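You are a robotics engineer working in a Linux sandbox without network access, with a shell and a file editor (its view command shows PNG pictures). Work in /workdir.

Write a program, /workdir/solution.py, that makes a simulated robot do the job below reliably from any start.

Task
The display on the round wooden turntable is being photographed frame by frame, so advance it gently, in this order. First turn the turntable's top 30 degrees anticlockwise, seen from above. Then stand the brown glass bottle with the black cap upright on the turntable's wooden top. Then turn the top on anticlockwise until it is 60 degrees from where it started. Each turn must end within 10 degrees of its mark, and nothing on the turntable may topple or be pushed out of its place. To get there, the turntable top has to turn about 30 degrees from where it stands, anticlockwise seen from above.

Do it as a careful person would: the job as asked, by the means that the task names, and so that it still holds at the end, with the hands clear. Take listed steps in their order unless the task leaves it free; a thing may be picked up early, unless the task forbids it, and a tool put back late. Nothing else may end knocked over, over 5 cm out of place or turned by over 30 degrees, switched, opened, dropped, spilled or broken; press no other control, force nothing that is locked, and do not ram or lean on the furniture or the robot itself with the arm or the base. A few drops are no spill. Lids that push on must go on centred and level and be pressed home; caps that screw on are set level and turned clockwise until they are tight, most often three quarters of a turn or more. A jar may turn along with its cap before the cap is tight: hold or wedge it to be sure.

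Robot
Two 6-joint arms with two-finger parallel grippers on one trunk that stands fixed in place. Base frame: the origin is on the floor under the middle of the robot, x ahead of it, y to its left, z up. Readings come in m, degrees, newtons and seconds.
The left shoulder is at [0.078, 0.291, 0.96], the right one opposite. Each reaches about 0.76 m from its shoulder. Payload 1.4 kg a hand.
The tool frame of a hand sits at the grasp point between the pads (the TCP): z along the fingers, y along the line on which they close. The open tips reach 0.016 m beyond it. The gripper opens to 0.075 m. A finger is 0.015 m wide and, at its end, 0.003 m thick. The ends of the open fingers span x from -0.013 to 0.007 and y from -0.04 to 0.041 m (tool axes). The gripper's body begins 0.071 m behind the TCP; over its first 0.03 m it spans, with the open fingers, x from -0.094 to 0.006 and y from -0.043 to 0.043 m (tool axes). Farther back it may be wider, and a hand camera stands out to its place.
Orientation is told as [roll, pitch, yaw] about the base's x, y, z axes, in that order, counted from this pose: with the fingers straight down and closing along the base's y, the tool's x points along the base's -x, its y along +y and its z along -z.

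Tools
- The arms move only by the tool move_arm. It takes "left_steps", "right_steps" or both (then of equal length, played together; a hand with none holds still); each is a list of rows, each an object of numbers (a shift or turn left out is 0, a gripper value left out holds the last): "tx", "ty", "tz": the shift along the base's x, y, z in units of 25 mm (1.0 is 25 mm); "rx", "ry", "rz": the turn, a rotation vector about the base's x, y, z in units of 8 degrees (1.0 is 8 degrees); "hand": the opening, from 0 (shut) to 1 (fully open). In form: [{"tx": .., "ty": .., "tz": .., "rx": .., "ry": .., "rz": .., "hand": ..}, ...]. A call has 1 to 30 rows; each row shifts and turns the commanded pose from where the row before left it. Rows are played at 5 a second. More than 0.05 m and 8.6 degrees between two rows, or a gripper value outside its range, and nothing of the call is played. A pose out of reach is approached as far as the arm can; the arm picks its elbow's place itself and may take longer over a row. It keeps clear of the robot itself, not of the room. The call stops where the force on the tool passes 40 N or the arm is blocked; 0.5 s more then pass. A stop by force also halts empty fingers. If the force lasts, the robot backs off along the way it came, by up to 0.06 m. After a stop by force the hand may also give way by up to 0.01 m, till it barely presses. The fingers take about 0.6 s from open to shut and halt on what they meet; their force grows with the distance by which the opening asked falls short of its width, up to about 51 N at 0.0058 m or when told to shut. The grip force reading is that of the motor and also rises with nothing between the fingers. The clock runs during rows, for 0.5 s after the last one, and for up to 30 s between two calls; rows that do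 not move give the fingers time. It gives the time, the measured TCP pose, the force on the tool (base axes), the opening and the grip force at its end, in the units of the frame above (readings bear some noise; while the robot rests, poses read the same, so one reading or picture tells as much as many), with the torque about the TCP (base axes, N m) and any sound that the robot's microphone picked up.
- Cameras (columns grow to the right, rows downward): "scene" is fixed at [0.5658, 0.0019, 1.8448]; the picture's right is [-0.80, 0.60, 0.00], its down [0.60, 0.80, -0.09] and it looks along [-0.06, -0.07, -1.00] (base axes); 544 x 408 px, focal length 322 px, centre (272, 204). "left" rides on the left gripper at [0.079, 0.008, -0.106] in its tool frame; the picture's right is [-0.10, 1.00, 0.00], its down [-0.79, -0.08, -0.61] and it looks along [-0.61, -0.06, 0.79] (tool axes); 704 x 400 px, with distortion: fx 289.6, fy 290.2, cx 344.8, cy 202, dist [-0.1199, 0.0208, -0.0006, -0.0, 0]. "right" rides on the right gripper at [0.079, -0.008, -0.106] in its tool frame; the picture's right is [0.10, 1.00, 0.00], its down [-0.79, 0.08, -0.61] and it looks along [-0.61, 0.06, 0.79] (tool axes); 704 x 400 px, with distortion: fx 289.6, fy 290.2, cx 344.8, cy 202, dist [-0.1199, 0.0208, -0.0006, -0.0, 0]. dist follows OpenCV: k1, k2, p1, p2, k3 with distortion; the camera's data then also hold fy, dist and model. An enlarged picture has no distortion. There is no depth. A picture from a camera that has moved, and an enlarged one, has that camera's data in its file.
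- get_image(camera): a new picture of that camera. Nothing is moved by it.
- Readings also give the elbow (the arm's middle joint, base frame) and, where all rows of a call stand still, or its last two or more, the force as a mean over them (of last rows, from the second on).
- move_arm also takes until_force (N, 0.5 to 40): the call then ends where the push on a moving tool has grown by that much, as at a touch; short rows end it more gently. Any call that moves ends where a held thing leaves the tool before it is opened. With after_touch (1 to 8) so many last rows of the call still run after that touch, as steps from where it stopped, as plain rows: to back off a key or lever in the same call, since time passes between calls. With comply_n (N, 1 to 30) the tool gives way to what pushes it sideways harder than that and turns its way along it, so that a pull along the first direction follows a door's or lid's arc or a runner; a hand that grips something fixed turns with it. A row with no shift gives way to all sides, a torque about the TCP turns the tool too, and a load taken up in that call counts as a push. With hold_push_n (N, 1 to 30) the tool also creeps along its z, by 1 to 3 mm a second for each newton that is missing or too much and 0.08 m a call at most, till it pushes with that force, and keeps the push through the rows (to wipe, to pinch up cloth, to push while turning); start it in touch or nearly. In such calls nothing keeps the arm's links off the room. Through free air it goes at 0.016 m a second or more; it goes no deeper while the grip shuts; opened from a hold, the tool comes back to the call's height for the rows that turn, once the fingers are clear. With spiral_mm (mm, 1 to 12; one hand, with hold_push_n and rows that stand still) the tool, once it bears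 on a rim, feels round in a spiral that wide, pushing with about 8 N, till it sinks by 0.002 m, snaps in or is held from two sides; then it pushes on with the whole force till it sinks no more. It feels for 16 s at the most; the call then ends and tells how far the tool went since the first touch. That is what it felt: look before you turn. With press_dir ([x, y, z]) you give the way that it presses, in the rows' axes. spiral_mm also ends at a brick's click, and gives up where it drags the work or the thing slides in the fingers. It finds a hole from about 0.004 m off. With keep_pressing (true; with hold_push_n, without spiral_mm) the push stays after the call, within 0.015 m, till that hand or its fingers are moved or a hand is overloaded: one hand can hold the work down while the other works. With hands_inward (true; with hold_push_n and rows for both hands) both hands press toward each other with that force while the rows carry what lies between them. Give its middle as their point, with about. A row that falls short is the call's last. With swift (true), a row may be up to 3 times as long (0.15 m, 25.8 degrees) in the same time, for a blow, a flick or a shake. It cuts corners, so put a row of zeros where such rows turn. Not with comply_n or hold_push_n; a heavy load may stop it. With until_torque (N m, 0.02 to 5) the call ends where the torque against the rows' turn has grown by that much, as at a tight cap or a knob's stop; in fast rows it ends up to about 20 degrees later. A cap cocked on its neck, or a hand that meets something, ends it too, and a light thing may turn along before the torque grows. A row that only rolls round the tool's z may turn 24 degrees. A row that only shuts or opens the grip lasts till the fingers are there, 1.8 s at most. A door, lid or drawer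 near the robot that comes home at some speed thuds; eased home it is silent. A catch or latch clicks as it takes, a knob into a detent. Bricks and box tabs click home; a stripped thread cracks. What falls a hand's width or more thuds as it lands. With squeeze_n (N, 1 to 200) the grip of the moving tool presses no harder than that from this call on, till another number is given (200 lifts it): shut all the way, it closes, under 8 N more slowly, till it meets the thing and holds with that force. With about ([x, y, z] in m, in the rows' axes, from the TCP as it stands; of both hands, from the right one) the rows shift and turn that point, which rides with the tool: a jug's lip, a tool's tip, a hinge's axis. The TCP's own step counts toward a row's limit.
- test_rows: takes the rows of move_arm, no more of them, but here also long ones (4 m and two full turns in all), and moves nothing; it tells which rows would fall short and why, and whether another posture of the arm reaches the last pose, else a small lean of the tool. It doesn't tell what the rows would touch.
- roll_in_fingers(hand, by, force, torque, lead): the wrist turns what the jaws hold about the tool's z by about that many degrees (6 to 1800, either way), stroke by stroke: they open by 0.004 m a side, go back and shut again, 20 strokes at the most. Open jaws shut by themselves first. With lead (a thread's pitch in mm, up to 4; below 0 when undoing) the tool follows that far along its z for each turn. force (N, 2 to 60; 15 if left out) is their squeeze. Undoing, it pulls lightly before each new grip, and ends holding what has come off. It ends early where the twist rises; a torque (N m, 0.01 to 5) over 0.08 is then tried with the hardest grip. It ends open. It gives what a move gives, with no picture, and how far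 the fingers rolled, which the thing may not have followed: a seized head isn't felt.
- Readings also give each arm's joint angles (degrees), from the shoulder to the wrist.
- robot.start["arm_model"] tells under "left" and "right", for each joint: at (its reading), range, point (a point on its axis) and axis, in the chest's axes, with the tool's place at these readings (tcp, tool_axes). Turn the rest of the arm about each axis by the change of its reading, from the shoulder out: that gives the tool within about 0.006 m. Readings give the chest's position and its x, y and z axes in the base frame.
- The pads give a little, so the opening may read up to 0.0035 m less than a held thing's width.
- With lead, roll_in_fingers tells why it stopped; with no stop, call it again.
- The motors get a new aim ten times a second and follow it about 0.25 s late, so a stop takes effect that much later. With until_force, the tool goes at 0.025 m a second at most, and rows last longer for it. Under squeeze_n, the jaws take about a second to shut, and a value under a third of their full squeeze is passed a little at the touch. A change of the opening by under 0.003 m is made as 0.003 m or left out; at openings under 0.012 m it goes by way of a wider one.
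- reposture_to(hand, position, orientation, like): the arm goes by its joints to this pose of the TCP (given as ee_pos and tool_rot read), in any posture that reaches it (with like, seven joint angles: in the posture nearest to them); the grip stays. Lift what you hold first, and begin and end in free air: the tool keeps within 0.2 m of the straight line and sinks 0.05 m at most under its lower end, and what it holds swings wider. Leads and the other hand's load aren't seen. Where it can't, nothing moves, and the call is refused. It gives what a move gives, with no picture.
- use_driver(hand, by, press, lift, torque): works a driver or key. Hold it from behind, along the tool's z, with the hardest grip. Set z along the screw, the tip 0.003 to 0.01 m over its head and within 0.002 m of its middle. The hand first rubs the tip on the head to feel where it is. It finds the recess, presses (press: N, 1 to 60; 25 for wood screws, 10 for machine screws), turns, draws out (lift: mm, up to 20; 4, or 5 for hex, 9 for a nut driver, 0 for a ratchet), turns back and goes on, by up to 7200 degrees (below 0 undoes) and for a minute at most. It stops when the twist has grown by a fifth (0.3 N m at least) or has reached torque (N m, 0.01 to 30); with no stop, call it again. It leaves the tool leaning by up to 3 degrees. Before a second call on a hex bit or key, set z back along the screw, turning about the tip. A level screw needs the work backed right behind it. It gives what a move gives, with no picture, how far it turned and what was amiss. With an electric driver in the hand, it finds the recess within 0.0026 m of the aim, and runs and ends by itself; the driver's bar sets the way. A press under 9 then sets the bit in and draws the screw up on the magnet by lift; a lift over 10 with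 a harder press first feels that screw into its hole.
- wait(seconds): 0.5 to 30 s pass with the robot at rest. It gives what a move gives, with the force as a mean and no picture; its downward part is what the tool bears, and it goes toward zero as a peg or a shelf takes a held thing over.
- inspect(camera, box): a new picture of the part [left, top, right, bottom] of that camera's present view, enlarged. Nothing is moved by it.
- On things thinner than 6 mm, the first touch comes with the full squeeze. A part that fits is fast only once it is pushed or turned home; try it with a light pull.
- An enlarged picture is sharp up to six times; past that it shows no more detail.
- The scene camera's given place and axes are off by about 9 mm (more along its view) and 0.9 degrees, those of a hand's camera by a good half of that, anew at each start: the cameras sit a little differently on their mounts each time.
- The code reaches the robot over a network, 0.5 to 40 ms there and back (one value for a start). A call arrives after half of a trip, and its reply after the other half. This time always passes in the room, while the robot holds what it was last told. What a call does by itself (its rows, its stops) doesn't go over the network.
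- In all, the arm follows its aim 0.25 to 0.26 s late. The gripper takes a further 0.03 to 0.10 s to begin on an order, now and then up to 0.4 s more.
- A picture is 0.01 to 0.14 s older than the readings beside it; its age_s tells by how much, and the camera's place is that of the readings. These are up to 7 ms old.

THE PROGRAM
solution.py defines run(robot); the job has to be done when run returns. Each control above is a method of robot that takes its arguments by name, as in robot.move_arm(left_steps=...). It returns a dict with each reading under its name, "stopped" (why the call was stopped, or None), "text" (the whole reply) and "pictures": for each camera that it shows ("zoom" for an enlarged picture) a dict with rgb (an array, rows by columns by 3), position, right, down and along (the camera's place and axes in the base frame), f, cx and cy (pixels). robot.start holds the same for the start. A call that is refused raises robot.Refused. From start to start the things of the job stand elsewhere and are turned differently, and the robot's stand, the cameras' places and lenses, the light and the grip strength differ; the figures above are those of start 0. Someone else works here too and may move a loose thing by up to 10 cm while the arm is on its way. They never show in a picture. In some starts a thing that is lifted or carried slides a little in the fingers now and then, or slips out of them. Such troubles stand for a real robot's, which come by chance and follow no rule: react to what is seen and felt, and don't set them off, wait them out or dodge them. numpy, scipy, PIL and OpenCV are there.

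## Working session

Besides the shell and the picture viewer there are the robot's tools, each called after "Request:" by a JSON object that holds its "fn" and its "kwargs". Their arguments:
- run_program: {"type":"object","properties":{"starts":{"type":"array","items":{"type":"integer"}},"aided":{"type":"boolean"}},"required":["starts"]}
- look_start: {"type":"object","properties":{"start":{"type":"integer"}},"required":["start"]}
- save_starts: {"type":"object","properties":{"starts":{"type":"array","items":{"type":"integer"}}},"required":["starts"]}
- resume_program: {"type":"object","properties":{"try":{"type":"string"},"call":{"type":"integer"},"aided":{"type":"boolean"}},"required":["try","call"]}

Start 0 reads:
t: 0.0
left_ee_pos: [0.2934, 0.154, 0.9965]
left_tool_rot: [0.1, 0.6, -0.2]
left_ft_force: [-0.1, 1.4, -1.0]
left_ft_torque: [0.02, -0.01, -0.02]
left_gripper_width: 0.075
left_grasp_force: 0.1
left_joint angles: [27.7, 9.7, 0.0, 90.4, 80.5, 89.8, 27.4]
left_elbow: [0.1169, 0.2701, 1.22]
right_ee_pos: [0.2677, -0.4531, 0.9943]
right_tool_rot: [-0.7, 0.1, -0.2]
right_ft_force: [0.7, -0.4, 0.8]
right_ft_torque: [-0.02, -0.02, 0.0]
right_gripper_width: 0.075
right_grasp_force: 0.1
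right_joint angles: [-30.9, 4.7, 0.0, 96.5, 78.5, 90.7, -30.8]
right_elbow: [0.096, -0.3211, 1.2231]
chest position: [0.0, -0.0, 0.96]
chest axes: [[1.0, -0.0004, 0.0], [0.0004, 1.0, 0.0], [0.0, 0.0, 1.0]]
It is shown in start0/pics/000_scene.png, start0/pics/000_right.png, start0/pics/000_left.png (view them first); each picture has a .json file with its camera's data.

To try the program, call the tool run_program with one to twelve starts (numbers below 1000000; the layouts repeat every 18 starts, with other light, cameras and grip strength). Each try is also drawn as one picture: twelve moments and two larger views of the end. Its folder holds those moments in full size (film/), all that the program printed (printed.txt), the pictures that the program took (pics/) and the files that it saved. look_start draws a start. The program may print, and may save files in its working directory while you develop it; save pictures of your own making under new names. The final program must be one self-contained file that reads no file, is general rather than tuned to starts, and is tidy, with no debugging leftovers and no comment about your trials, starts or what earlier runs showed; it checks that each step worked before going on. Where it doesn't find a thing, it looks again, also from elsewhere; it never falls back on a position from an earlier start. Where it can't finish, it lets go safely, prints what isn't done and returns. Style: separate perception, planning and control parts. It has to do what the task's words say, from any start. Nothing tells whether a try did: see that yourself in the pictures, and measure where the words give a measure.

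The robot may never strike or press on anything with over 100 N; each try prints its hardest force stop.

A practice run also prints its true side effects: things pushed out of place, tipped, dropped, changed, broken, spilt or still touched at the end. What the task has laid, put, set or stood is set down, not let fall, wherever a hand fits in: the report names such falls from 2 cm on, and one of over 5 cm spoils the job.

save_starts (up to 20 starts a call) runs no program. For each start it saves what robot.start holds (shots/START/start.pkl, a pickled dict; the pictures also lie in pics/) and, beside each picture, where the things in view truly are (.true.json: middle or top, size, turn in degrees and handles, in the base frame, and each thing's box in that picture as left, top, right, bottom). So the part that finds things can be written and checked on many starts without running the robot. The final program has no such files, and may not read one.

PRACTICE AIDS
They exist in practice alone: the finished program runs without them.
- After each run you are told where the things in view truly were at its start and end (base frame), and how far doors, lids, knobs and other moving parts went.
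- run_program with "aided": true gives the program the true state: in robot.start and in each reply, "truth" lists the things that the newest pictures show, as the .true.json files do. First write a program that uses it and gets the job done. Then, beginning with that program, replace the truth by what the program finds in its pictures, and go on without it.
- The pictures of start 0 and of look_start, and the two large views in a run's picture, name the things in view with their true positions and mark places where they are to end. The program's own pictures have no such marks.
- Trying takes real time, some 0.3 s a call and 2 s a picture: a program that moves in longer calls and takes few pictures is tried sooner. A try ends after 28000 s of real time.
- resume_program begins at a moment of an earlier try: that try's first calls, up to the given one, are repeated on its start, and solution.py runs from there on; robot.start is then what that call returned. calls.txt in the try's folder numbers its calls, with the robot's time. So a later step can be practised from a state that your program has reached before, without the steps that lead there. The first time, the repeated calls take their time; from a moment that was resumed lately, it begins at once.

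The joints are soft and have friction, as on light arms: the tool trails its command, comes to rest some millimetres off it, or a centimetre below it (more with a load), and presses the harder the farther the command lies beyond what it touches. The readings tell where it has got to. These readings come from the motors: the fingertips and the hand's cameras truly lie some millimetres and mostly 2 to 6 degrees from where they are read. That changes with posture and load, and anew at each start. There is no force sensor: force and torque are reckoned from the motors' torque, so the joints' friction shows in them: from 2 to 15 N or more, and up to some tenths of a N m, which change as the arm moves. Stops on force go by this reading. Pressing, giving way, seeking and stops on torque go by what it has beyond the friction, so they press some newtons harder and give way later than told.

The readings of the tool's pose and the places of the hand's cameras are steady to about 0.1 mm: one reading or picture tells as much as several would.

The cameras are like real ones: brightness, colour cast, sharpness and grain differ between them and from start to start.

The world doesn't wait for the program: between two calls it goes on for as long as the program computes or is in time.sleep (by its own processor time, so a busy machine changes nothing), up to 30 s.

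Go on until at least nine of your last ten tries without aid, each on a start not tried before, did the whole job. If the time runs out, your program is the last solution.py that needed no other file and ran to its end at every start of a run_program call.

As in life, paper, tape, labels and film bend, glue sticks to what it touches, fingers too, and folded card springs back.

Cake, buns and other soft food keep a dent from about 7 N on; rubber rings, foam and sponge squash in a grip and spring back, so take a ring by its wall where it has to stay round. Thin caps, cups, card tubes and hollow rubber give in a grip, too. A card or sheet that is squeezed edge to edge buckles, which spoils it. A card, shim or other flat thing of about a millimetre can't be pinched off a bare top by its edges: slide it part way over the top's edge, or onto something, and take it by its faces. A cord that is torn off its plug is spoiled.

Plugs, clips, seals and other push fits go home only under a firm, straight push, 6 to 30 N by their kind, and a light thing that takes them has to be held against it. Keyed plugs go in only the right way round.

```bash
cd /workdir; ls -laR . | head -50; cat start0/pics/*.json; nproc; python3 -c "import cv2, scipy, numpy; print(cv2.__version__, scipy.__version__, numpy.__version__)"; python3 --version
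```

```text
.:
total 16
drwxr-xr-x  4 agent agent 4096 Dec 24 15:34 .
drwxr-xr-x 22 root  root  4096 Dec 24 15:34 ..
drwxr-xr-x  2 agent agent 4096 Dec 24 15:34 pics
drwxr-xr-x  3 agent agent 4096 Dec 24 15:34 start0

./pics:
total 8
drwxr-xr-x 2 agent agent 4096 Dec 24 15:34 .
drwxr-xr-x 4 agent agent 4096 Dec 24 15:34 ..

./start0:
total 12
drwxr-xr-x 3 agent agent 4096 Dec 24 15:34 .
drwxr-xr-x 4 agent agent 4096 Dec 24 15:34 ..
drwxr-xr-x 2 agent agent 4096 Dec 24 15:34 pics

./start0/pics:
total 1104
drwxr-xr-x 2 agent agent   4096 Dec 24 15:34 .
drwxr-xr-x 3 agent agent   4096 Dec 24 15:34 ..
-rw-r--r-- 1 agent agent    275 Jan  1  1970 000_left.json
-rw-r--r-- 1 agent agent 369267 Jan  1  1970 000_left.png
-rw-r--r-- 1 agent agent    277 Jan  1  1970 000_right.json
-rw-r--r-- 1 agent agent 382129 Jan  1  1970 000_right.png
-rw-r--r-- 1 agent agent    198 Jan  1  1970 000_scene.json
-rw-r--r-- 1 agent agent 350269 Jan  1  1970 000_scene.png
{"position": [0.2149, 0.1613, 1.1036], "right": [0.102, 0.9948, 0.0007], "down": [0.7934, -0.0818, 0.6032], "along": [0.6002, -0.0609, -0.7976], "f": 289.6, "cx": 344.8, "cy": 202.0, "fy": 290.2, "dist": [-0.1199, 0.0208, -0.0006, -0.0, 0], "model": "radial", "age_s": 0.036}{"position": [0.1888, -0.4603, 1.1009], "right": [-0.0943, 0.9955, -0.0128], "down": [0.7889, 0.0825, 0.6089], "along": [0.6072, 0.0473, -0.7932], "f": 289.6, "cx": 344.8, "cy": 202.0, "fy": 290.2, "dist": [-0.1199, 0.0208, -0.0006, -0.0, 0], "model": "radial", "age_s": 0.023}{"position": [0.5658, 0.0019, 1.8448], "right": [-0.8018, 0.5977, 0.0], "down": [0.5951, 0.7983, -0.0929], "along": [-0.0555, -0.0745, -0.9957], "f": 322.5, "cx": 272.0, "cy": 204.0, "age_s": 0.052}2
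4.12.0 1.16.1 2.3.5
Python 3.13.15
```

View /workdir/start0/pics/000_scene.png

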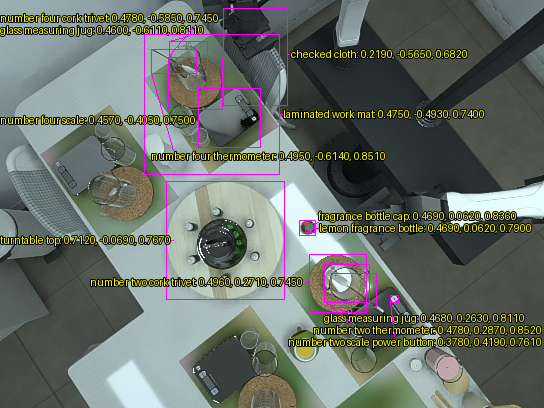

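View /workdir/start0/pics/000_right.png

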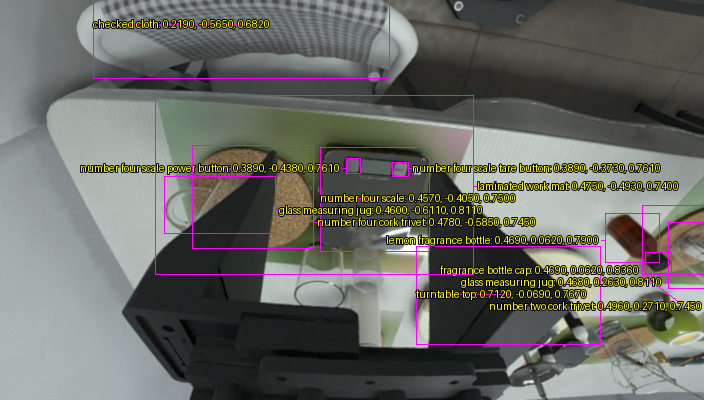

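View /workdir/start0/pics/000_left.png

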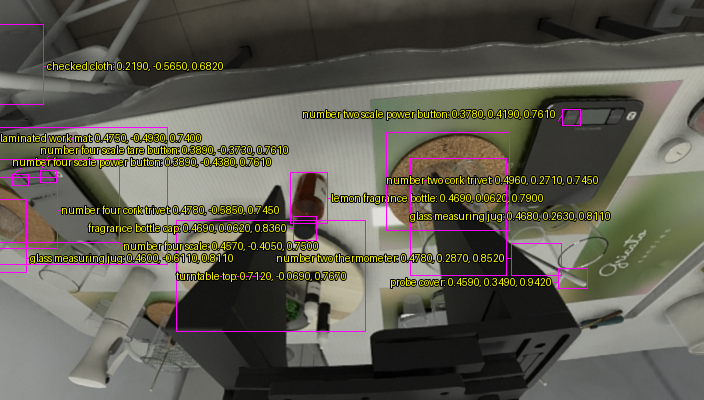

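Request:
{"fn": "save_starts", "kwargs": {"starts": [0,1,2,3,4,5,6,7,8,9,10,11,12,13,14,15,16,17]}}

```text
shots/0: start.pkl, pics/000_scene.true.json, pics/000_right.true.json, pics/000_left.true.json
shots/1: start.pkl, pics/000_scene.true.json, pics/000_right.true.json, pics/000_left.true.json
shots/2: start.pkl, pics/000_scene.true.json, pics/000_right.true.json, pics/000_left.true.json
shots/3: start.pkl, pics/000_scene.true.json, pics/000_right.true.json, pics/000_left.true.json
shots/4: start.pkl, pics/000_scene.true.json, pics/000_right.true.json, pics/000_left.true.json
shots/5: start.pkl, pics/000_scene.true.json, pics/000_right.true.json, pics/000_left.true.json
shots/6: start.pkl, pics/000_scene.true.json, pics/000_right.true.json, pics/000_left.true.json
shots/7: start.pkl, pics/000_scene.true.json, pics/000_right.true.json, pics/000_left.true.json
shots/8: start.pkl, pics/000_scene.true.json, pics/000_right.true.json, pics/000_left.true.json
shots/9: start.pkl, pics/000_scene.true.json, pics/000_right.true.json, pics/000_left.true.json
shots/10: start.pkl, pics/000_scene.true.json, pics/000_right.true.json, pics/000_left.true.json
shots/11: start.pkl, pics/000_scene.true.json, pics/000_right.true.json, pics/000_left.true.json
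shots/12: start.pkl, pics/000_scene.true.json, pics/000_right.true.json, pics/000_left.true.json
shots/13: start.pkl, pics/000_scene.true.json, pics/000_right.true.json, pics/000_left.true.json
shots/14: start.pkl, pics/000_scene.true.json, pics/000_right.true.json, pics/000_left.true.json
shots/15: start.pkl, pics/000_scene.true.json, pics/000_right.true.json, pics/000_left.true.json
shots/16: start.pkl, pics/000_scene.true.json, pics/000_right.true.json, pics/000_left.true.json
shots/17: start.pkl, pics/000_scene.true.json, pics/000_right.true.json, pics/000_left.true.json
```

```bash
cd /workdir; ls -R shots/0; cat shots/0/pics/000_scene.true.json; python3 -c "
import pickle
d=pickle.load(open('shots/0/start.pkl','rb'))
for k,v in d.items():
    if k=='pictures':
        for c,p in v.items(): print(c,{a:(b.shape if a=='rgb' else b) for a,b in p.items()})
    else: print(k,repr(v))
"
```

```text
shots/0:
pics
start.pkl

shots/0/pics:
000_left.json
000_left.png
000_left.true.json
000_right.json
000_right.png
000_right.true.json
000_scene.json
000_scene.png
000_scene.true.json
{"time_s": 0.0, "things": [{"name": "turntable top", "centre": [0.712, -0.069, 0.767], "handles": [[0.54, 0.011, 0.767]], "moves": "turns", "axis": [0.0, 0.0, 1.0], "pivot": [0.712, -0.069, 0.76], "now": 155.0, "shut_open": [0.0, 360.0], "box": [166, 181, 284, 299]}, {"name": "lemon fragrance bottle", "centre": [0.469, 0.062, 0.79], "size": [0.047, 0.047, 0.1], "yaw": 158.0, "tilt": 0, "foot_top_z": [0.74, 0.84], "box": [299, 220, 315, 235]}, {"name": "fragrance bottle cap", "centre": [0.469, 0.062, 0.836], "size": [0.028, 0.028, 0.018], "yaw": 158.0, "tilt": 0, "foot_top_z": [0.827, 0.844], "box": [305, 223, 314, 232]}, {"name": "number four scale power button", "centre": [0.389, -0.438, 0.761],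 "handles": [[0.389, -0.438, 0.762]], "moves": "slides", "axis": [0.0, 0.0, -1.0], "now": -0.0, "shut_open": [0.0, 0.001]}, {"name": "probe cover", "centre": [0.459, 0.349, 0.942], "size": [0.007, 0.006, 0.026], "yaw": 170.0, "tilt": 35, "foot_top_z": [0.929, 0.955]}, {"name": "number four scale tare button", "centre": [0.389, -0.373, 0.761], "handles": [[0.389, -0.373, 0.762]], "moves": "slides", "axis": [0.0, 0.0, -1.0], "now": -0.0, "shut_open": [0.0, 0.001]}, {"name": "glass measuring jug", "centre": [0.468, 0.263, 0.811], "size": [0.139, 0.101, 0.122], "yaw": -14.0, "tilt": 0, "foot_top_z": [0.75, 0.872], "box": [324, 264, 369, 302]}, {"name": "number two thermometer", "centre": [0.478, 0.287, 0.852], "size": [0.024, 0.012, 0.237], "yaw": 170.0, "tilt": 35, "foot_top_z": [0.748, 0.955], "box": [331, 273, 376, 307]}, {"name": "number four thermometer", "centre": [0.495, -0.614, 0.851], "size": [0.024, 0.012, 0.237], "yaw": -38.0, "tilt": 36, "foot_top_z": [0.748, 0.955], "box": [151, 49, 196, 73]}, {"name": "number four scale", "centre": [0.457, -0.405, 0.75], "size": [0.145, 0.18, 0.02], "yaw": -90.0, "tilt": 0, "foot_top_z": [0.74, 0.76], "box": [198, 88, 260, 147]}, {"name": "glass measuring jug", "centre": [0.46, -0.611, 0.811], "size": [0.139, 0.101, 0.122], "yaw": 54.0, "tilt": 0, "foot_top_z": [0.75, 0.872], "box": [169, 41, 207, 91]}, {"name": "laminated work mat", "centre": [0.475, -0.493, 0.74], "size": [0.42, 0.297, 0.0], "yaw": -91.0, "tilt": 0, "foot_top_z": [0.74, 0.74], "box": [144, 34, 279, 174]}, {"name": "checked cloth", "centre": [0.219, -0.565, 0.682], "corners": [[0.204, -0.705, 0.779], [0.302, -0.698, 0.587], [0.294, -0.422, 0.589], [0.192, -0.426, 0.76]], "top_z": 0.791, "own_corners": [[0.302, -0.698, 0.587], [0.294, -0.422, 0.589], [0.199, -0.444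, 0.552], [0.214, -0.696, 0.557]], "lies_open": 0.24, "box": [223, 8, 287, 105]}, {"name": "number two cork trivet", "centre": [0.496, 0.271, 0.745], "size": [0.19, 0.19, 0.01], "yaw": -80.0, "tilt": 0, "foot_top_z": [0.74, 0.75], "box": [309, 254, 366, 312]}, {"name": "number four cork trivet", "centre": [0.478, -0.585, 0.745], "size": [0.19, 0.19, 0.01], "yaw": 20.0, "tilt": 0, "foot_top_z": [0.74, 0.75], "box": [168, 57, 222, 109]}, {"name": "number two scale power button", "centre": [0.378, 0.419, 0.761], "handles": [[0.378, 0.419, 0.762]], "moves": "slides", "axis": [0.0, 0.0, -1.0], "now": -0.0, "shut_open": [0.0, 0.001], "box": [390, 295, 398, 302]}]}stopped None
text 't: 0.0\nleft_ee_pos: [0.2934, 0.154, 0.9965]\nleft_tool_rot: [0.1, 0.6, -0.2]\nleft_ft_force: [-0.1, 1.4, -1.0]\nleft_ft_torque: [0.02, -0.01, -0.02]\nleft_gripper_width: 0.075\nleft_grasp_force: 0.1\nleft_joint angles: [27.7, 9.7, 0.0, 90.4, 80.5, 89.8, 27.4]\nleft_elbow: [0.1169, 0.2701, 1.22]\nright_ee_pos: [0.2677, -0.4531, 0.9943]\nright_tool_rot: [-0.7, 0.1, -0.2]\nright_ft_force: [0.7, -0.4, 0.8]\nright_ft_torque: [-0.02, -0.02, 0.0]\nright_gripper_width: 0.075\nright_grasp_force: 0.1\nright_joint angles: [-30.9, 4.7, 0.0, 96.5, 78.5, 90.7, -30.8]\nright_elbow: [0.096, -0.3211, 1.2231]\nchest position: [0.0, -0.0, 0.96]\nchest axes: [[1.0, -0.0004, 0.0], [0.0004, 1.0, 0.0], [0.0, 0.0, 1.0]]'
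t 0.0
left_ee_pos [0.2934, 0.154, 0.9965]
left_tool_rot [0.1, 0.6, -0.2]
left_ft_force [-0.1, 1.4, -1.0]
left_ft_torque [0.02, -0.01, -0.02]
left_gripper_width 0.075
left_grasp_force 0.1
left_joint angles [27.7, 9.7, 0.0, 90.4, 80.5, 89.8, 27.4]
left_elbow [0.1169, 0.2701, 1.22]
right_ee_pos [0.2677, -0.4531, 0.9943]
right_tool_rot [-0.7, 0.1, -0.2]
right_ft_force [0.7, -0.4, 0.8]
right_ft_torque [-0.02, -0.02, 0.0]
right_gripper_width 0.075
right_grasp_force 0.1
right_joint angles [-30.9, 4.7, 0.0, 96.5, 78.5, 90.7, -30.8]
right_elbow [0.096, -0.3211, 1.2231]
chest position [0.0, -0.0, 0.96]
chest axes [[1.0, -0.0004, 0.0], [0.0004, 1.0, 0.0], [0.0, 0.0, 1.0]]
scene {'position': array([0.5658, 0.0019, 1.8448]), 'right': array([-0.8018,  0.5977,  0.    ]), 'down': array([ 0.5951,  0.7983, -0.0929]), 'along': array([-0.0555, -0.0745, -0.9957]), 'f': 322.5, 'cx': 272.0, 'cy': 204.0, 'age_s': 0.052, 'rgb': (408, 544, 3)}
right {'position': array([ 0.1888, -0.4603,  1.1009]), 'right': array([-0.0943,  0.9955, -0.0128]), 'down': array([0.7889, 0.0825, 0.6089]), 'along': array([ 0.6072,  0.0473, -0.7932]), 'f': 289.6, 'cx': 344.8, 'cy': 202.0, 'fy': 290.2, 'dist': array([-0.1199,  0.0208, -0.0006, -0.    ,  0.    ]), 'model': 'radial', 'age_s': 0.023, 'rgb': (400, 704, 3)}
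left {'position': array([0.2149, 0.1613, 1.1036]), 'right': array([1.020e-01, 9.948e-01, 7.000e-04]), 'down': array([ 0.7934, -0.0818,  0.6032]), 'along': array([ 0.6002, -0.0609, -0.7976]), 'f': 289.6, 'cx': 344.8, 'cy': 202.0, 'fy': 290.2, 'dist': array([-0.1199,  0.0208, -0.0006, -0.    ,  0.    ]), 'model': 'radial', 'age_s': 0.036, 'rgb': (400, 704, 3)}
arm_model {'left': {'at': [27.66, 9.72, 0.0, 90.37, 80.53, 89.82, 27.44], 'range': [[-148.0, 173.0], [-88.0, 118.0], [0.0, 0.0], [2.0, 175.0], [-88.0, 88.0], [2.0, 178.0], [-118.0, 118.0]], 'point': [[0.06, 0.3, -0.0409], [0.0777, 0.2907, 0.0], [0.0777, 0.2907, 0.0], [0.1172, 0.27, 0.2602], [0.3401, 0.1531, 0.2764], [0.3744, 0.1352, 0.2019], [0.3391, 0.1536, 0.1671]], 'axis': [[0.0, 0.0, -1.0], [0.4642, 0.8857, 0.0], [0.0, 0.0, 0.0], [0.4642, 0.8857, 0.0], [0.4642, 0.8857, 0.0], [0.8857, -0.4642, -0.0108], [0.011, -0.0023, 0.9999]], 'slides': [False, False, False, False, False, False, False], 'tcp': [0.2936, 0.1541, 0.0366], 'tool_axes': [[-0.9999, 0.0039, 0.011], [0.0039, 1.0, 0.0022], [-0.011, 0.0023, -0.9999]]}, 'right': {'at': [-30.91, 4.7, 0.0, 96.52, 78.53, 90.7, -30.79], 'range': [[-148.0, 173.0], [-88.0, 118.0], [0.0, 0.0], [2.0, 175.0], [-88.0, 88.0], [2.0, 178.0], [-118.0, 118.0]], 'point': [[0.06, -0.3, -0.0409], [0.0772, -0.3103, 0.0], [0.0772, -0.3103, 0.0], [0.0957, -0.3214, 0.2631], [0.3119, -0.4508, 0.2743], [0.3461, -0.4713, 0.2005], [0.3121, -0.4515, 0.165]], 'axis': [[0.0, 0.0, 1.0], [0.5137, 0.858, 0.0], [0.0, 0.0, 0.0], [0.5137, 0.858, 0.0], [0.5137, 0.858, 0.0], [-0.8579, 0.5137, -0.0045], [-0.0025, -0.0128, -0.9999]], 'slides': [False, False, False, False, False, False, False], 'tcp': [0.2678, -0.453, 0.0341], 'tool_axes': [[-1.0, 0.0023, 0.0024], [0.0022, 0.9999, -0.0128], [-0.0025, -0.0128, -0.9999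]]}}
```

```bash
cd /workdir; cat > tab.py <<'E'
import pickle, json, numpy as np, cv2
ims=[]
for s in range(18):
    d=pickle.load(open(f'shots/{s}/start.pkl','rb'))
    th={}
    for c in ['scene','left','right']:
        for t in json.load(open(f'shots/{s}/pics/000_{c}.true.json'))['things']:
            th.setdefault(t['name'],t)
    tt=th['turntable top']; 
    b=[v for k,v in th.items() if 'bottle' in k]
    print(s,tt['centre'],tt['handles'],tt['now'],[(x['name'],x['centre'],x['size']) for x in b], d['pictures']['scene']['position'],d['pictures']['scene']['f'], d['left_ee_pos'], d['right_ee_pos'],d['chest position'])
    ims.append(d['pictures']['scene']['rgb'][:,:,::-1])
for k in range(3):
    cv2.imwrite(f'pics/m{k}.png',np.vstack([np.hstack(ims[k*6+i*3:k*6+i*3+3]) for i in range(2)]))
E
python3 tab.py
```

```text
0 [0.712, -0.069, 0.767] [[0.54, 0.011, 0.767]] 155.0 [('lemon fragrance bottle', [0.469, 0.062, 0.79], [0.047, 0.047, 0.1]), ('fragrance bottle cap', [0.469, 0.062, 0.836], [0.028, 0.028, 0.018])] [0.5658 0.0019 1.8448] 322.5 [0.2934, 0.154, 0.9965] [0.2677, -0.4531, 0.9943] [0.0, -0.0, 0.96]
1 [0.455, -0.481, 0.767] [[0.39, -0.303, 0.767]] 155.0 [('lemon fragrance bottle', [0.231, -0.344, 0.79], [0.047, 0.047, 0.1]), ('fragrance bottle cap', [0.231, -0.344, 0.836], [0.028, 0.028, 0.018]), ('dye bottle', [0.392, -0.405, 0.82], [0.028, 0.028, 0.089])] [ 0.4587 -0.625   1.7358] 543.7 [0.2698, -0.0259, 0.963] [0.2333, -0.3172, 0.9869] [-0.0, 0.0, 0.96]
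2 [0.712, -0.069, 0.767] [[0.54, 0.011, 0.767]] 155.0 [('lemon fragrance bottle', [0.457, -0.021, 0.79], [0.047, 0.047, 0.1]), ('fragrance bottle cap', [0.457, -0.021, 0.836], [0.028, 0.028, 0.018]), ('dye bottle', [0.614, -0.06, 0.82], [0.028, 0.028, 0.089])] [ 0.592  -0.1052  1.7911] 560.5 [0.2574, 0.0932, 1.0102] [0.3114, -0.1168, 0.9618] [0.0001, -0.0, 0.9599]
3 [0.712, -0.019, 0.767] [[0.54, 0.061, 0.767]] 155.0 [('lemon fragrance bottle', [0.481, 0.036, 0.79], [0.047, 0.047, 0.1]), ('fragrance bottle cap', [0.481, 0.036, 0.836], [0.028, 0.028, 0.018]), ('dye bottle', [0.659, 0.084, 0.82], [0.028, 0.028, 0.089])] [0.5319 0.0719 1.7836] 482.2 [0.3475, 0.1883, 0.961] [0.2654, -0.0611, 0.9605] [-0.0001, -0.0001, 0.9599]
4 [0.762, -0.069, 0.767] [[0.59, 0.011, 0.767]] 155.0 [('lemon fragrance bottle', [0.458, 0.057, 0.79], [0.047, 0.047, 0.1]), ('fragrance bottle cap', [0.458, 0.057, 0.836], [0.028, 0.028, 0.018]), ('dye bottle', [0.664, -0.06, 0.82], [0.028, 0.028, 0.089])] [ 0.6686 -0.1031  1.8217] 560.5 [0.2559, 0.0925, 0.9963] [0.3015, -0.1443, 0.9964] [0.0002, -0.0, 0.9599]
5 [0.762, -0.019, 0.767] [[0.59, 0.061, 0.767]] 155.0 [('lemon fragrance bottle', [0.467, -0.072, 0.79], [0.047, 0.047, 0.1]), ('fragrance bottle cap', [0.467, -0.072, 0.836], [0.028, 0.028, 0.018])] [ 0.5386 -0.2515  1.756 ] 560.5 [0.3451, 0.1885, 0.9617] [0.3117, -0.1169, 0.9616] [0.0, -0.0001, 0.9601]
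6 [0.712, -0.019, 0.767] [[0.54, 0.061, 0.767]] 155.0 [('lemon fragrance bottle', [0.434, 0.136, 0.79], [0.047, 0.047, 0.1]), ('fragrance bottle cap', [0.434, 0.136, 0.836], [0.028, 0.028, 0.018])] [ 0.8187 -0.1443  1.8129] 558.3 [0.3314, 0.2154, 0.9962] [0.2834, -0.4304, 0.9928] [-0.0001, 0.0002, 0.96]
7 [0.662, -0.069, 0.767] [[0.49, 0.011, 0.767]] 155.0 [('lemon fragrance bottle', [0.43, -0.089, 0.79], [0.047, 0.047, 0.1]), ('fragrance bottle cap', [0.43, -0.089, 0.836], [0.028, 0.028, 0.018]), ('dye bottle', [0.564, -0.06, 0.82], [0.028, 0.028, 0.089])] [ 0.8192 -0.4058  2.035 ] 560.5 [0.3059, 0.1347, 0.9618] [0.3066, -0.1292, 0.9616] [-0.0, -0.0, 0.9601]
8 [0.762, -0.069, 0.767] [[0.59, 0.011, 0.767]] 155.0 [('lemon fragrance bottle', [0.529, 0.053, 0.79], [0.047, 0.047, 0.1]), ('fragrance bottle cap', [0.529, 0.053, 0.836], [0.028, 0.028, 0.018])] [ 0.6651 -0.1407  1.8622] 560.5 [0.3069, 0.1265, 0.9966] [0.2668, -0.4551, 0.9937] [0.0001, 0.0, 0.9601]
9 [0.762, -0.069, 0.767] [[0.59, 0.011, 0.767]] 155.0 [('lemon fragrance bottle', [0.421, 0.082, 0.79], [0.047, 0.047, 0.1]), ('fragrance bottle cap', [0.421, 0.082, 0.836], [0.028, 0.028, 0.018]), ('dye bottle', [0.664, -0.06, 0.82], [0.028, 0.028, 0.089])] [ 0.7442 -0.0802  1.7895] 417.0 [0.3026, 0.1411, 0.9623] [0.3147, -0.1155, 0.9625] [0.0, -0.0, 0.96]
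10 [0.712, -0.119, 0.767] [[0.54, -0.039, 0.767]] 155.0 [('lemon fragrance bottle', [0.38, -0.073, 0.79], [0.047, 0.047, 0.1]), ('fragrance bottle cap', [0.38, -0.073, 0.836], [0.028, 0.028, 0.018]), ('dye bottle', [0.614, -0.11, 0.82], [0.028, 0.028, 0.089])] [ 0.7586 -0.0804  1.7718] 377.9 [0.3234, 0.086, 0.9617] [0.3366, -0.2038, 0.9612] [-0.0001, 0.0001, 0.96]
11 [0.662, -0.069, 0.767] [[0.49, 0.011, 0.767]] 155.0 [('lemon fragrance bottle', [0.38, -0.025, 0.79], [0.047, 0.047, 0.1]), ('fragrance bottle cap', [0.38, -0.025, 0.836], [0.028, 0.028, 0.018])] [ 0.5495 -0.213   1.8475] 560.5 [0.2557, 0.087, 1.0204] [0.2634, -0.4635, 0.9588] [0.0, -0.0001, 0.9601]
12 [0.712, -0.069, 0.767] [[0.54, 0.011, 0.767]] 155.0 [('lemon fragrance bottle', [0.403, 0.08, 0.79], [0.047, 0.047, 0.1]), ('fragrance bottle cap', [0.403, 0.08, 0.836], [0.028, 0.028, 0.018])] [0.5078 0.1894 2.1677] 560.5 [0.2913, 0.1637, 0.9965] [0.2701, -0.4514, 0.9937] [0.0, 0.0001, 0.96]
13 [0.762, -0.019, 0.767] [[0.59, 0.061, 0.767]] 155.0 [('lemon fragrance bottle', [0.411, 0.034, 0.79], [0.047, 0.047, 0.1]), ('fragrance bottle cap', [0.411, 0.034, 0.836], [0.028, 0.028, 0.018])] [ 0.4375 -0.0977  1.7997] 560.5 [0.335, 0.2098, 0.9612] [0.3139, -0.1165, 0.9616] [-0.0, -0.0001, 0.96]
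14 [0.662, -0.069, 0.767] [[0.49, 0.011, 0.767]] 155.0 [('lemon fragrance bottle', [0.333, -0.044, 0.79], [0.047, 0.047, 0.1]), ('fragrance bottle cap', [0.333, -0.044, 0.836], [0.028, 0.028, 0.018]), ('dye bottle', [0.564, -0.06, 0.82], [0.028, 0.028, 0.089])] [0.4262 0.0112 1.8029] 519.4 [0.2973, 0.1505, 1.0053] [0.3072, -0.1263, 0.9625] [0.0001, 0.0, 0.96]
15 [0.712, -0.069, 0.767] [[0.54, 0.011, 0.767]] 155.0 [('lemon fragrance bottle', [0.403, 0.013, 0.79], [0.047, 0.047, 0.1]), ('fragrance bottle cap', [0.403, 0.013, 0.836], [0.028, 0.028, 0.018])] [ 0.7499 -0.3091  1.7951] 560.5 [0.2956, 0.1555, 0.9883] [0.2644, -0.4572, 1.0107] [0.0001, -0.0001, 0.96]
16 [0.762, -0.069, 0.767] [[0.59, 0.011, 0.767]] 155.0 [('lemon fragrance bottle', [0.42, 0.012, 0.79], [0.047, 0.047, 0.1]), ('fragrance bottle cap', [0.42, 0.012, 0.836], [0.028, 0.028, 0.018])] [0.6227 0.0148 1.845 ] 324.8 [0.3118, 0.1206, 0.9619] [0.264, -0.4581, 0.994] [0.0001, -0.0, 0.96]
17 [0.662, -0.119, 0.767] [[0.49, -0.039, 0.767]] 155.0 [('lemon fragrance bottle', [0.35, -0.113, 0.79], [0.047, 0.047, 0.1]), ('fragrance bottle cap', [0.35, -0.113, 0.836], [0.028, 0.028, 0.018]), ('dye bottle', [0.564, -0.11, 0.82], [0.028, 0.028, 0.089])] [ 0.3964 -0.1067  1.7937] 547.5 [0.3183, 0.097, 0.9623] [0.3513, -0.178, 0.9611] [0.0, 0.0001, 0.9599]
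```

View /workdir/pics/m0.png

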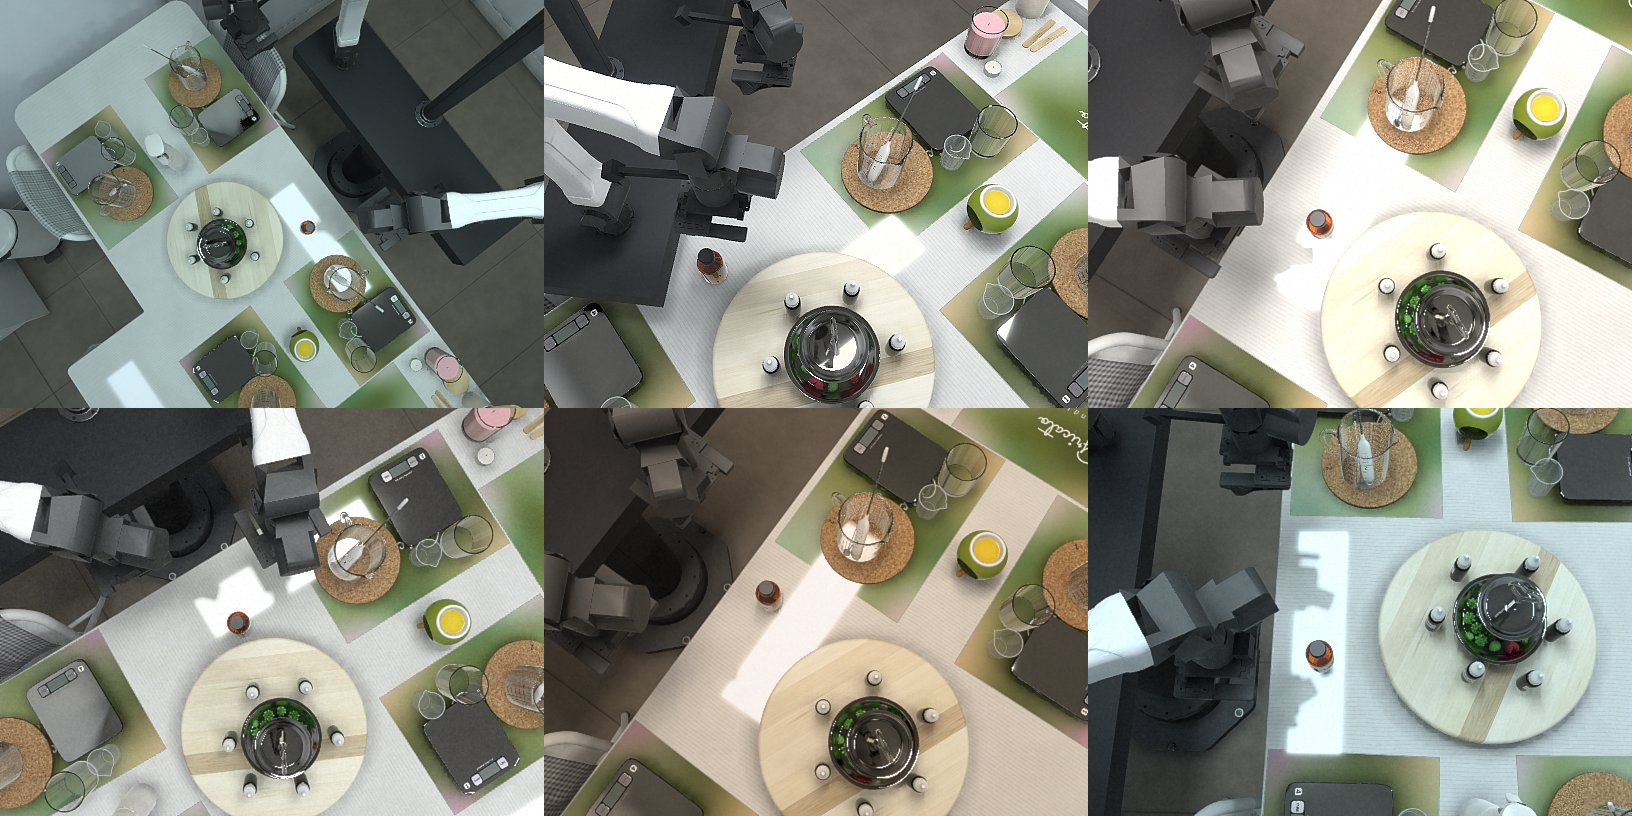

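View /workdir/pics/m1.png

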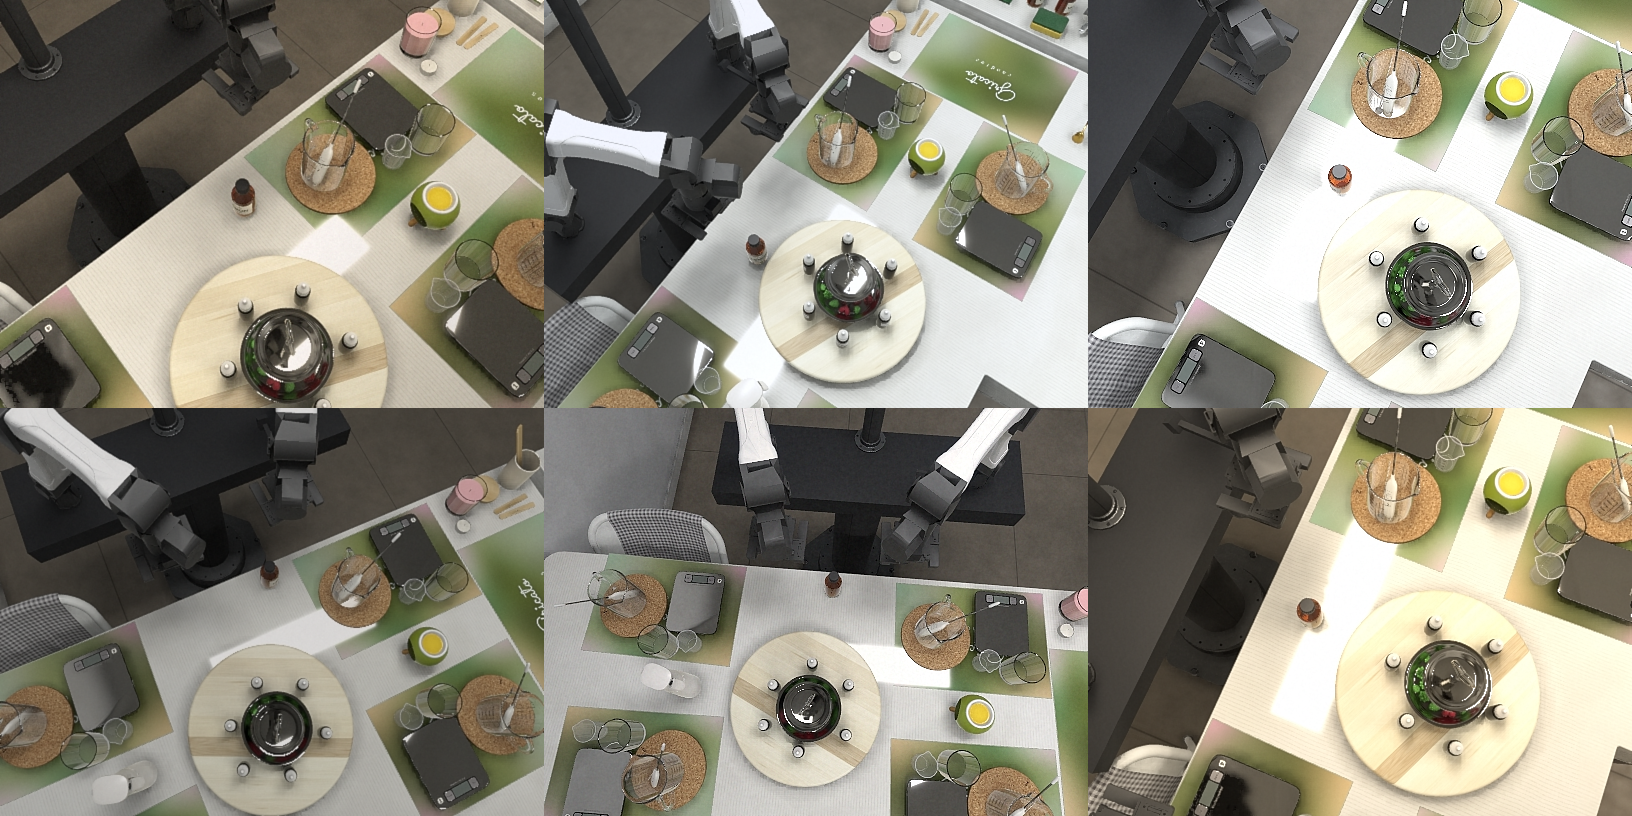

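View /workdir/pics/m2.png

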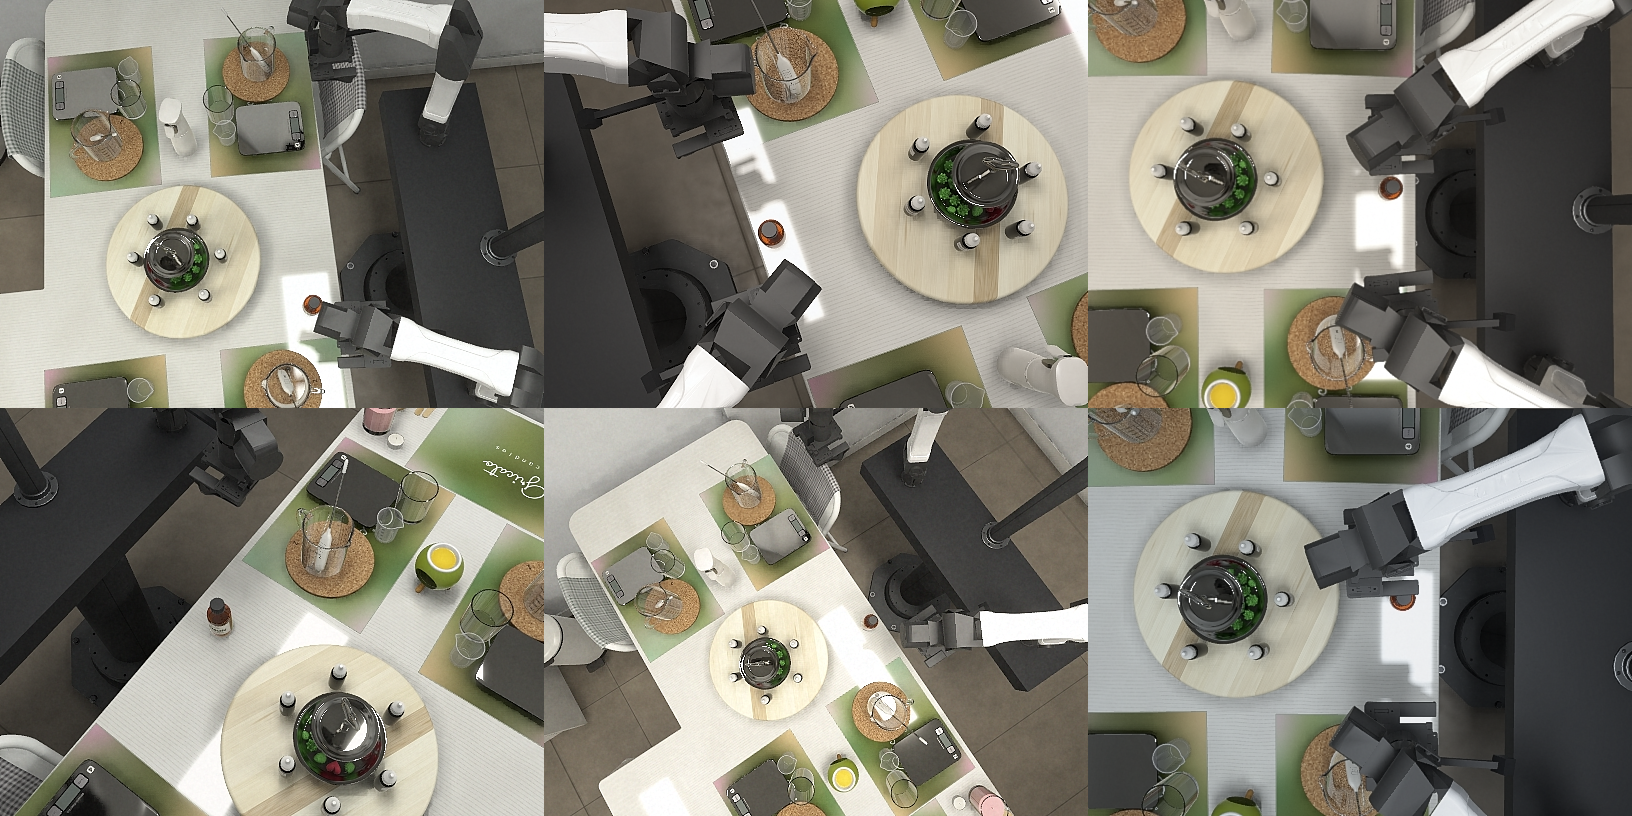

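```bash
cd /workdir; cat > tab2.py <<'E'
import pickle, json, numpy as np, cv2
ims=[]
for s in [1,2,3,7,14,17]:
    d=pickle.load(open(f'shots/{s}/start.pkl','rb'))
    ims.append(np.hstack([d['pictures'][c]['rgb'][:,:,::-1] for c in ['left','right']]))
cv2.imwrite('pics/h0.png',np.vstack(ims[:3]));cv2.imwrite('pics/h1.png',np.vstack(ims[3:]))
for s in [1,2,7,17]:
    th={}
    for c in ['scene','left','right']:
        for t in json.load(open(f'shots/{s}/pics/000_{c}.true.json'))['things']:
            th.setdefault(t['name']+str(t['centre']),t)
    print(s)
    for t in th.values(): print('  ',{k:v for k,v in t.items() if k!='box'})
E
python3 tab2.py
```

```text
Traceback (most recent call last):
  File "/workdir/tab2.py", line 11, in <module>
    th.setdefault(t['name']+str(t['centre']),t)
                                ~^^^^^^^^^^
KeyError: 'centre'
```

View /workdir/pics/h0.png

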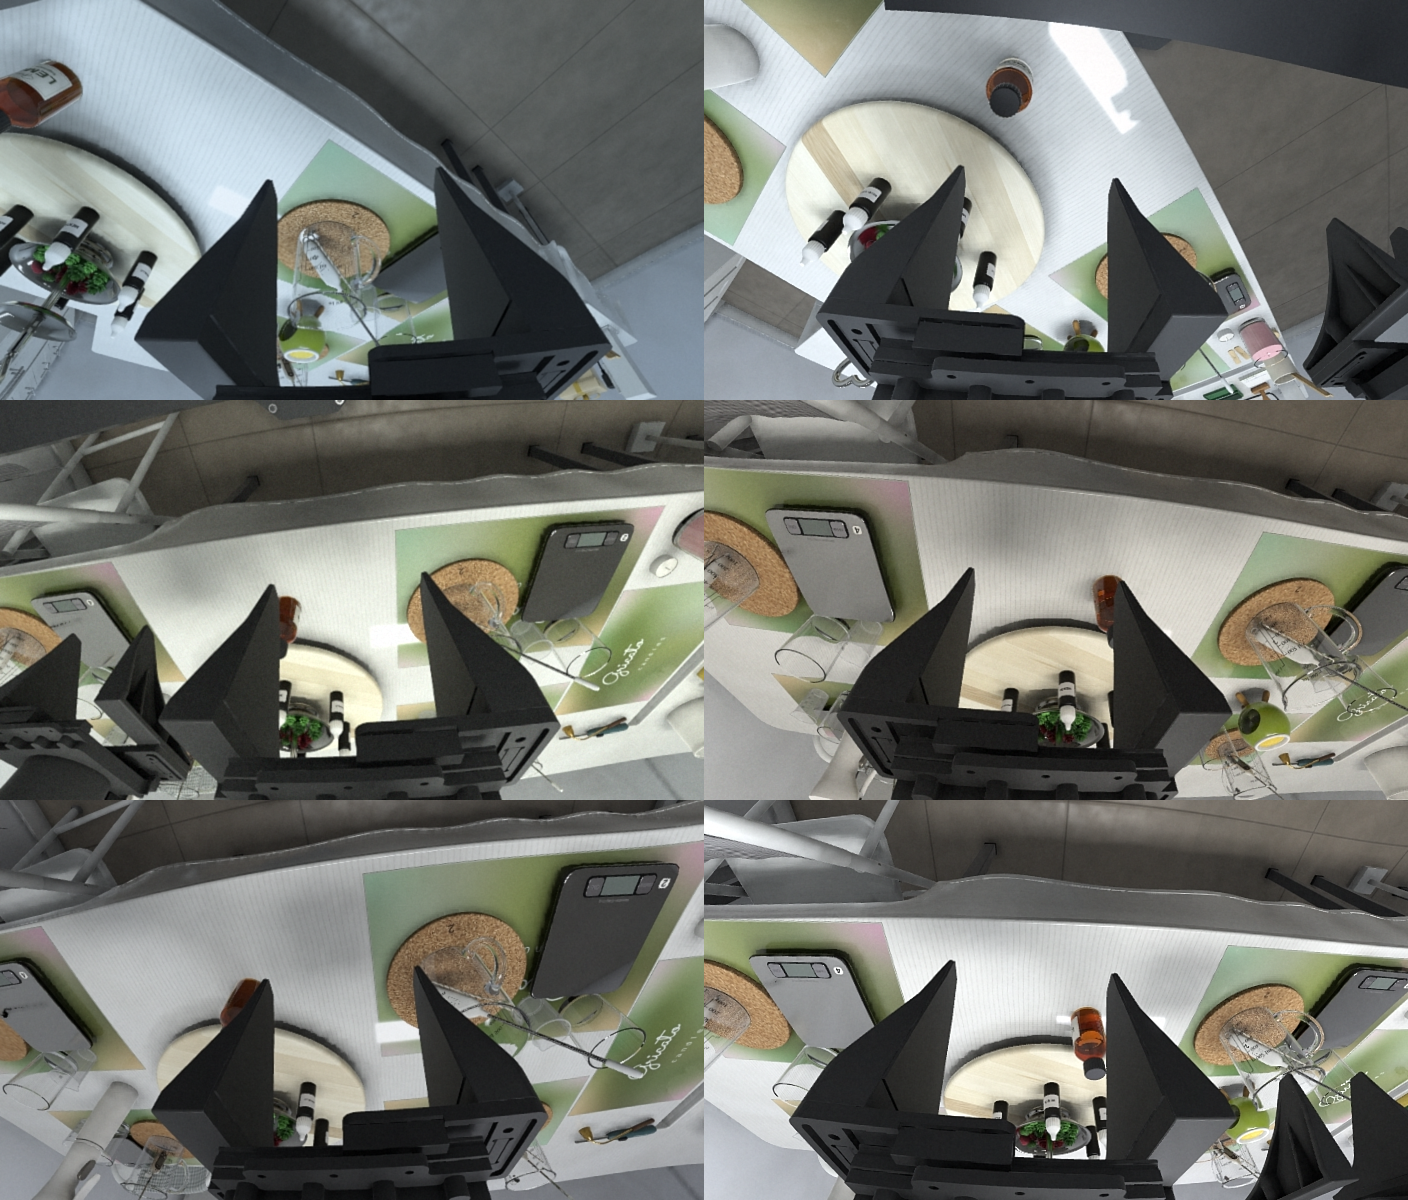

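Request:
{"fn": "look_start", "kwargs": {"start": 7}}

```text
t: 0.0
left_ee_pos: [0.3059, 0.1347, 0.9618]
left_tool_rot: [0.1, -0.3, -0.2]
left_ft_force: [-0.1, 0.2, -0.6]
left_ft_torque: [-0.01, 0.03, -0.01]
left_gripper_width: 0.075
left_grasp_force: 0.2
left_joint angles: [29.8, 13.3, 0.0, 93.7, 72.7, 90.2, 29.7]
left_elbow: [0.1303, 0.26, 1.217]
right_ee_pos: [0.3066, -0.1292, 0.9616]
right_tool_rot: [0.4, 0.0, 0.2]
right_ft_force: [-0.1, -0.2, 0.4]
right_ft_torque: [0.0, -0.03, -0.01]
right_gripper_width: 0.075
right_grasp_force: 0.1
right_joint angles: [30.3, 14.1, 0.0, 92.8, 72.8, 89.6, 30.1]
right_elbow: [0.133, -0.2569, 1.2161]
chest position: [-0.0, -0.0, 0.9601]
chest axes: [[1.0, -0.0004, 0.0], [0.0004, 1.0, 0.0], [0.0, 0.0, 1.0]]
pictures: runs/002_start7/pics/000_scene.png, runs/002_start7/pics/000_right.png, runs/002_start7/pics/000_left.png
```

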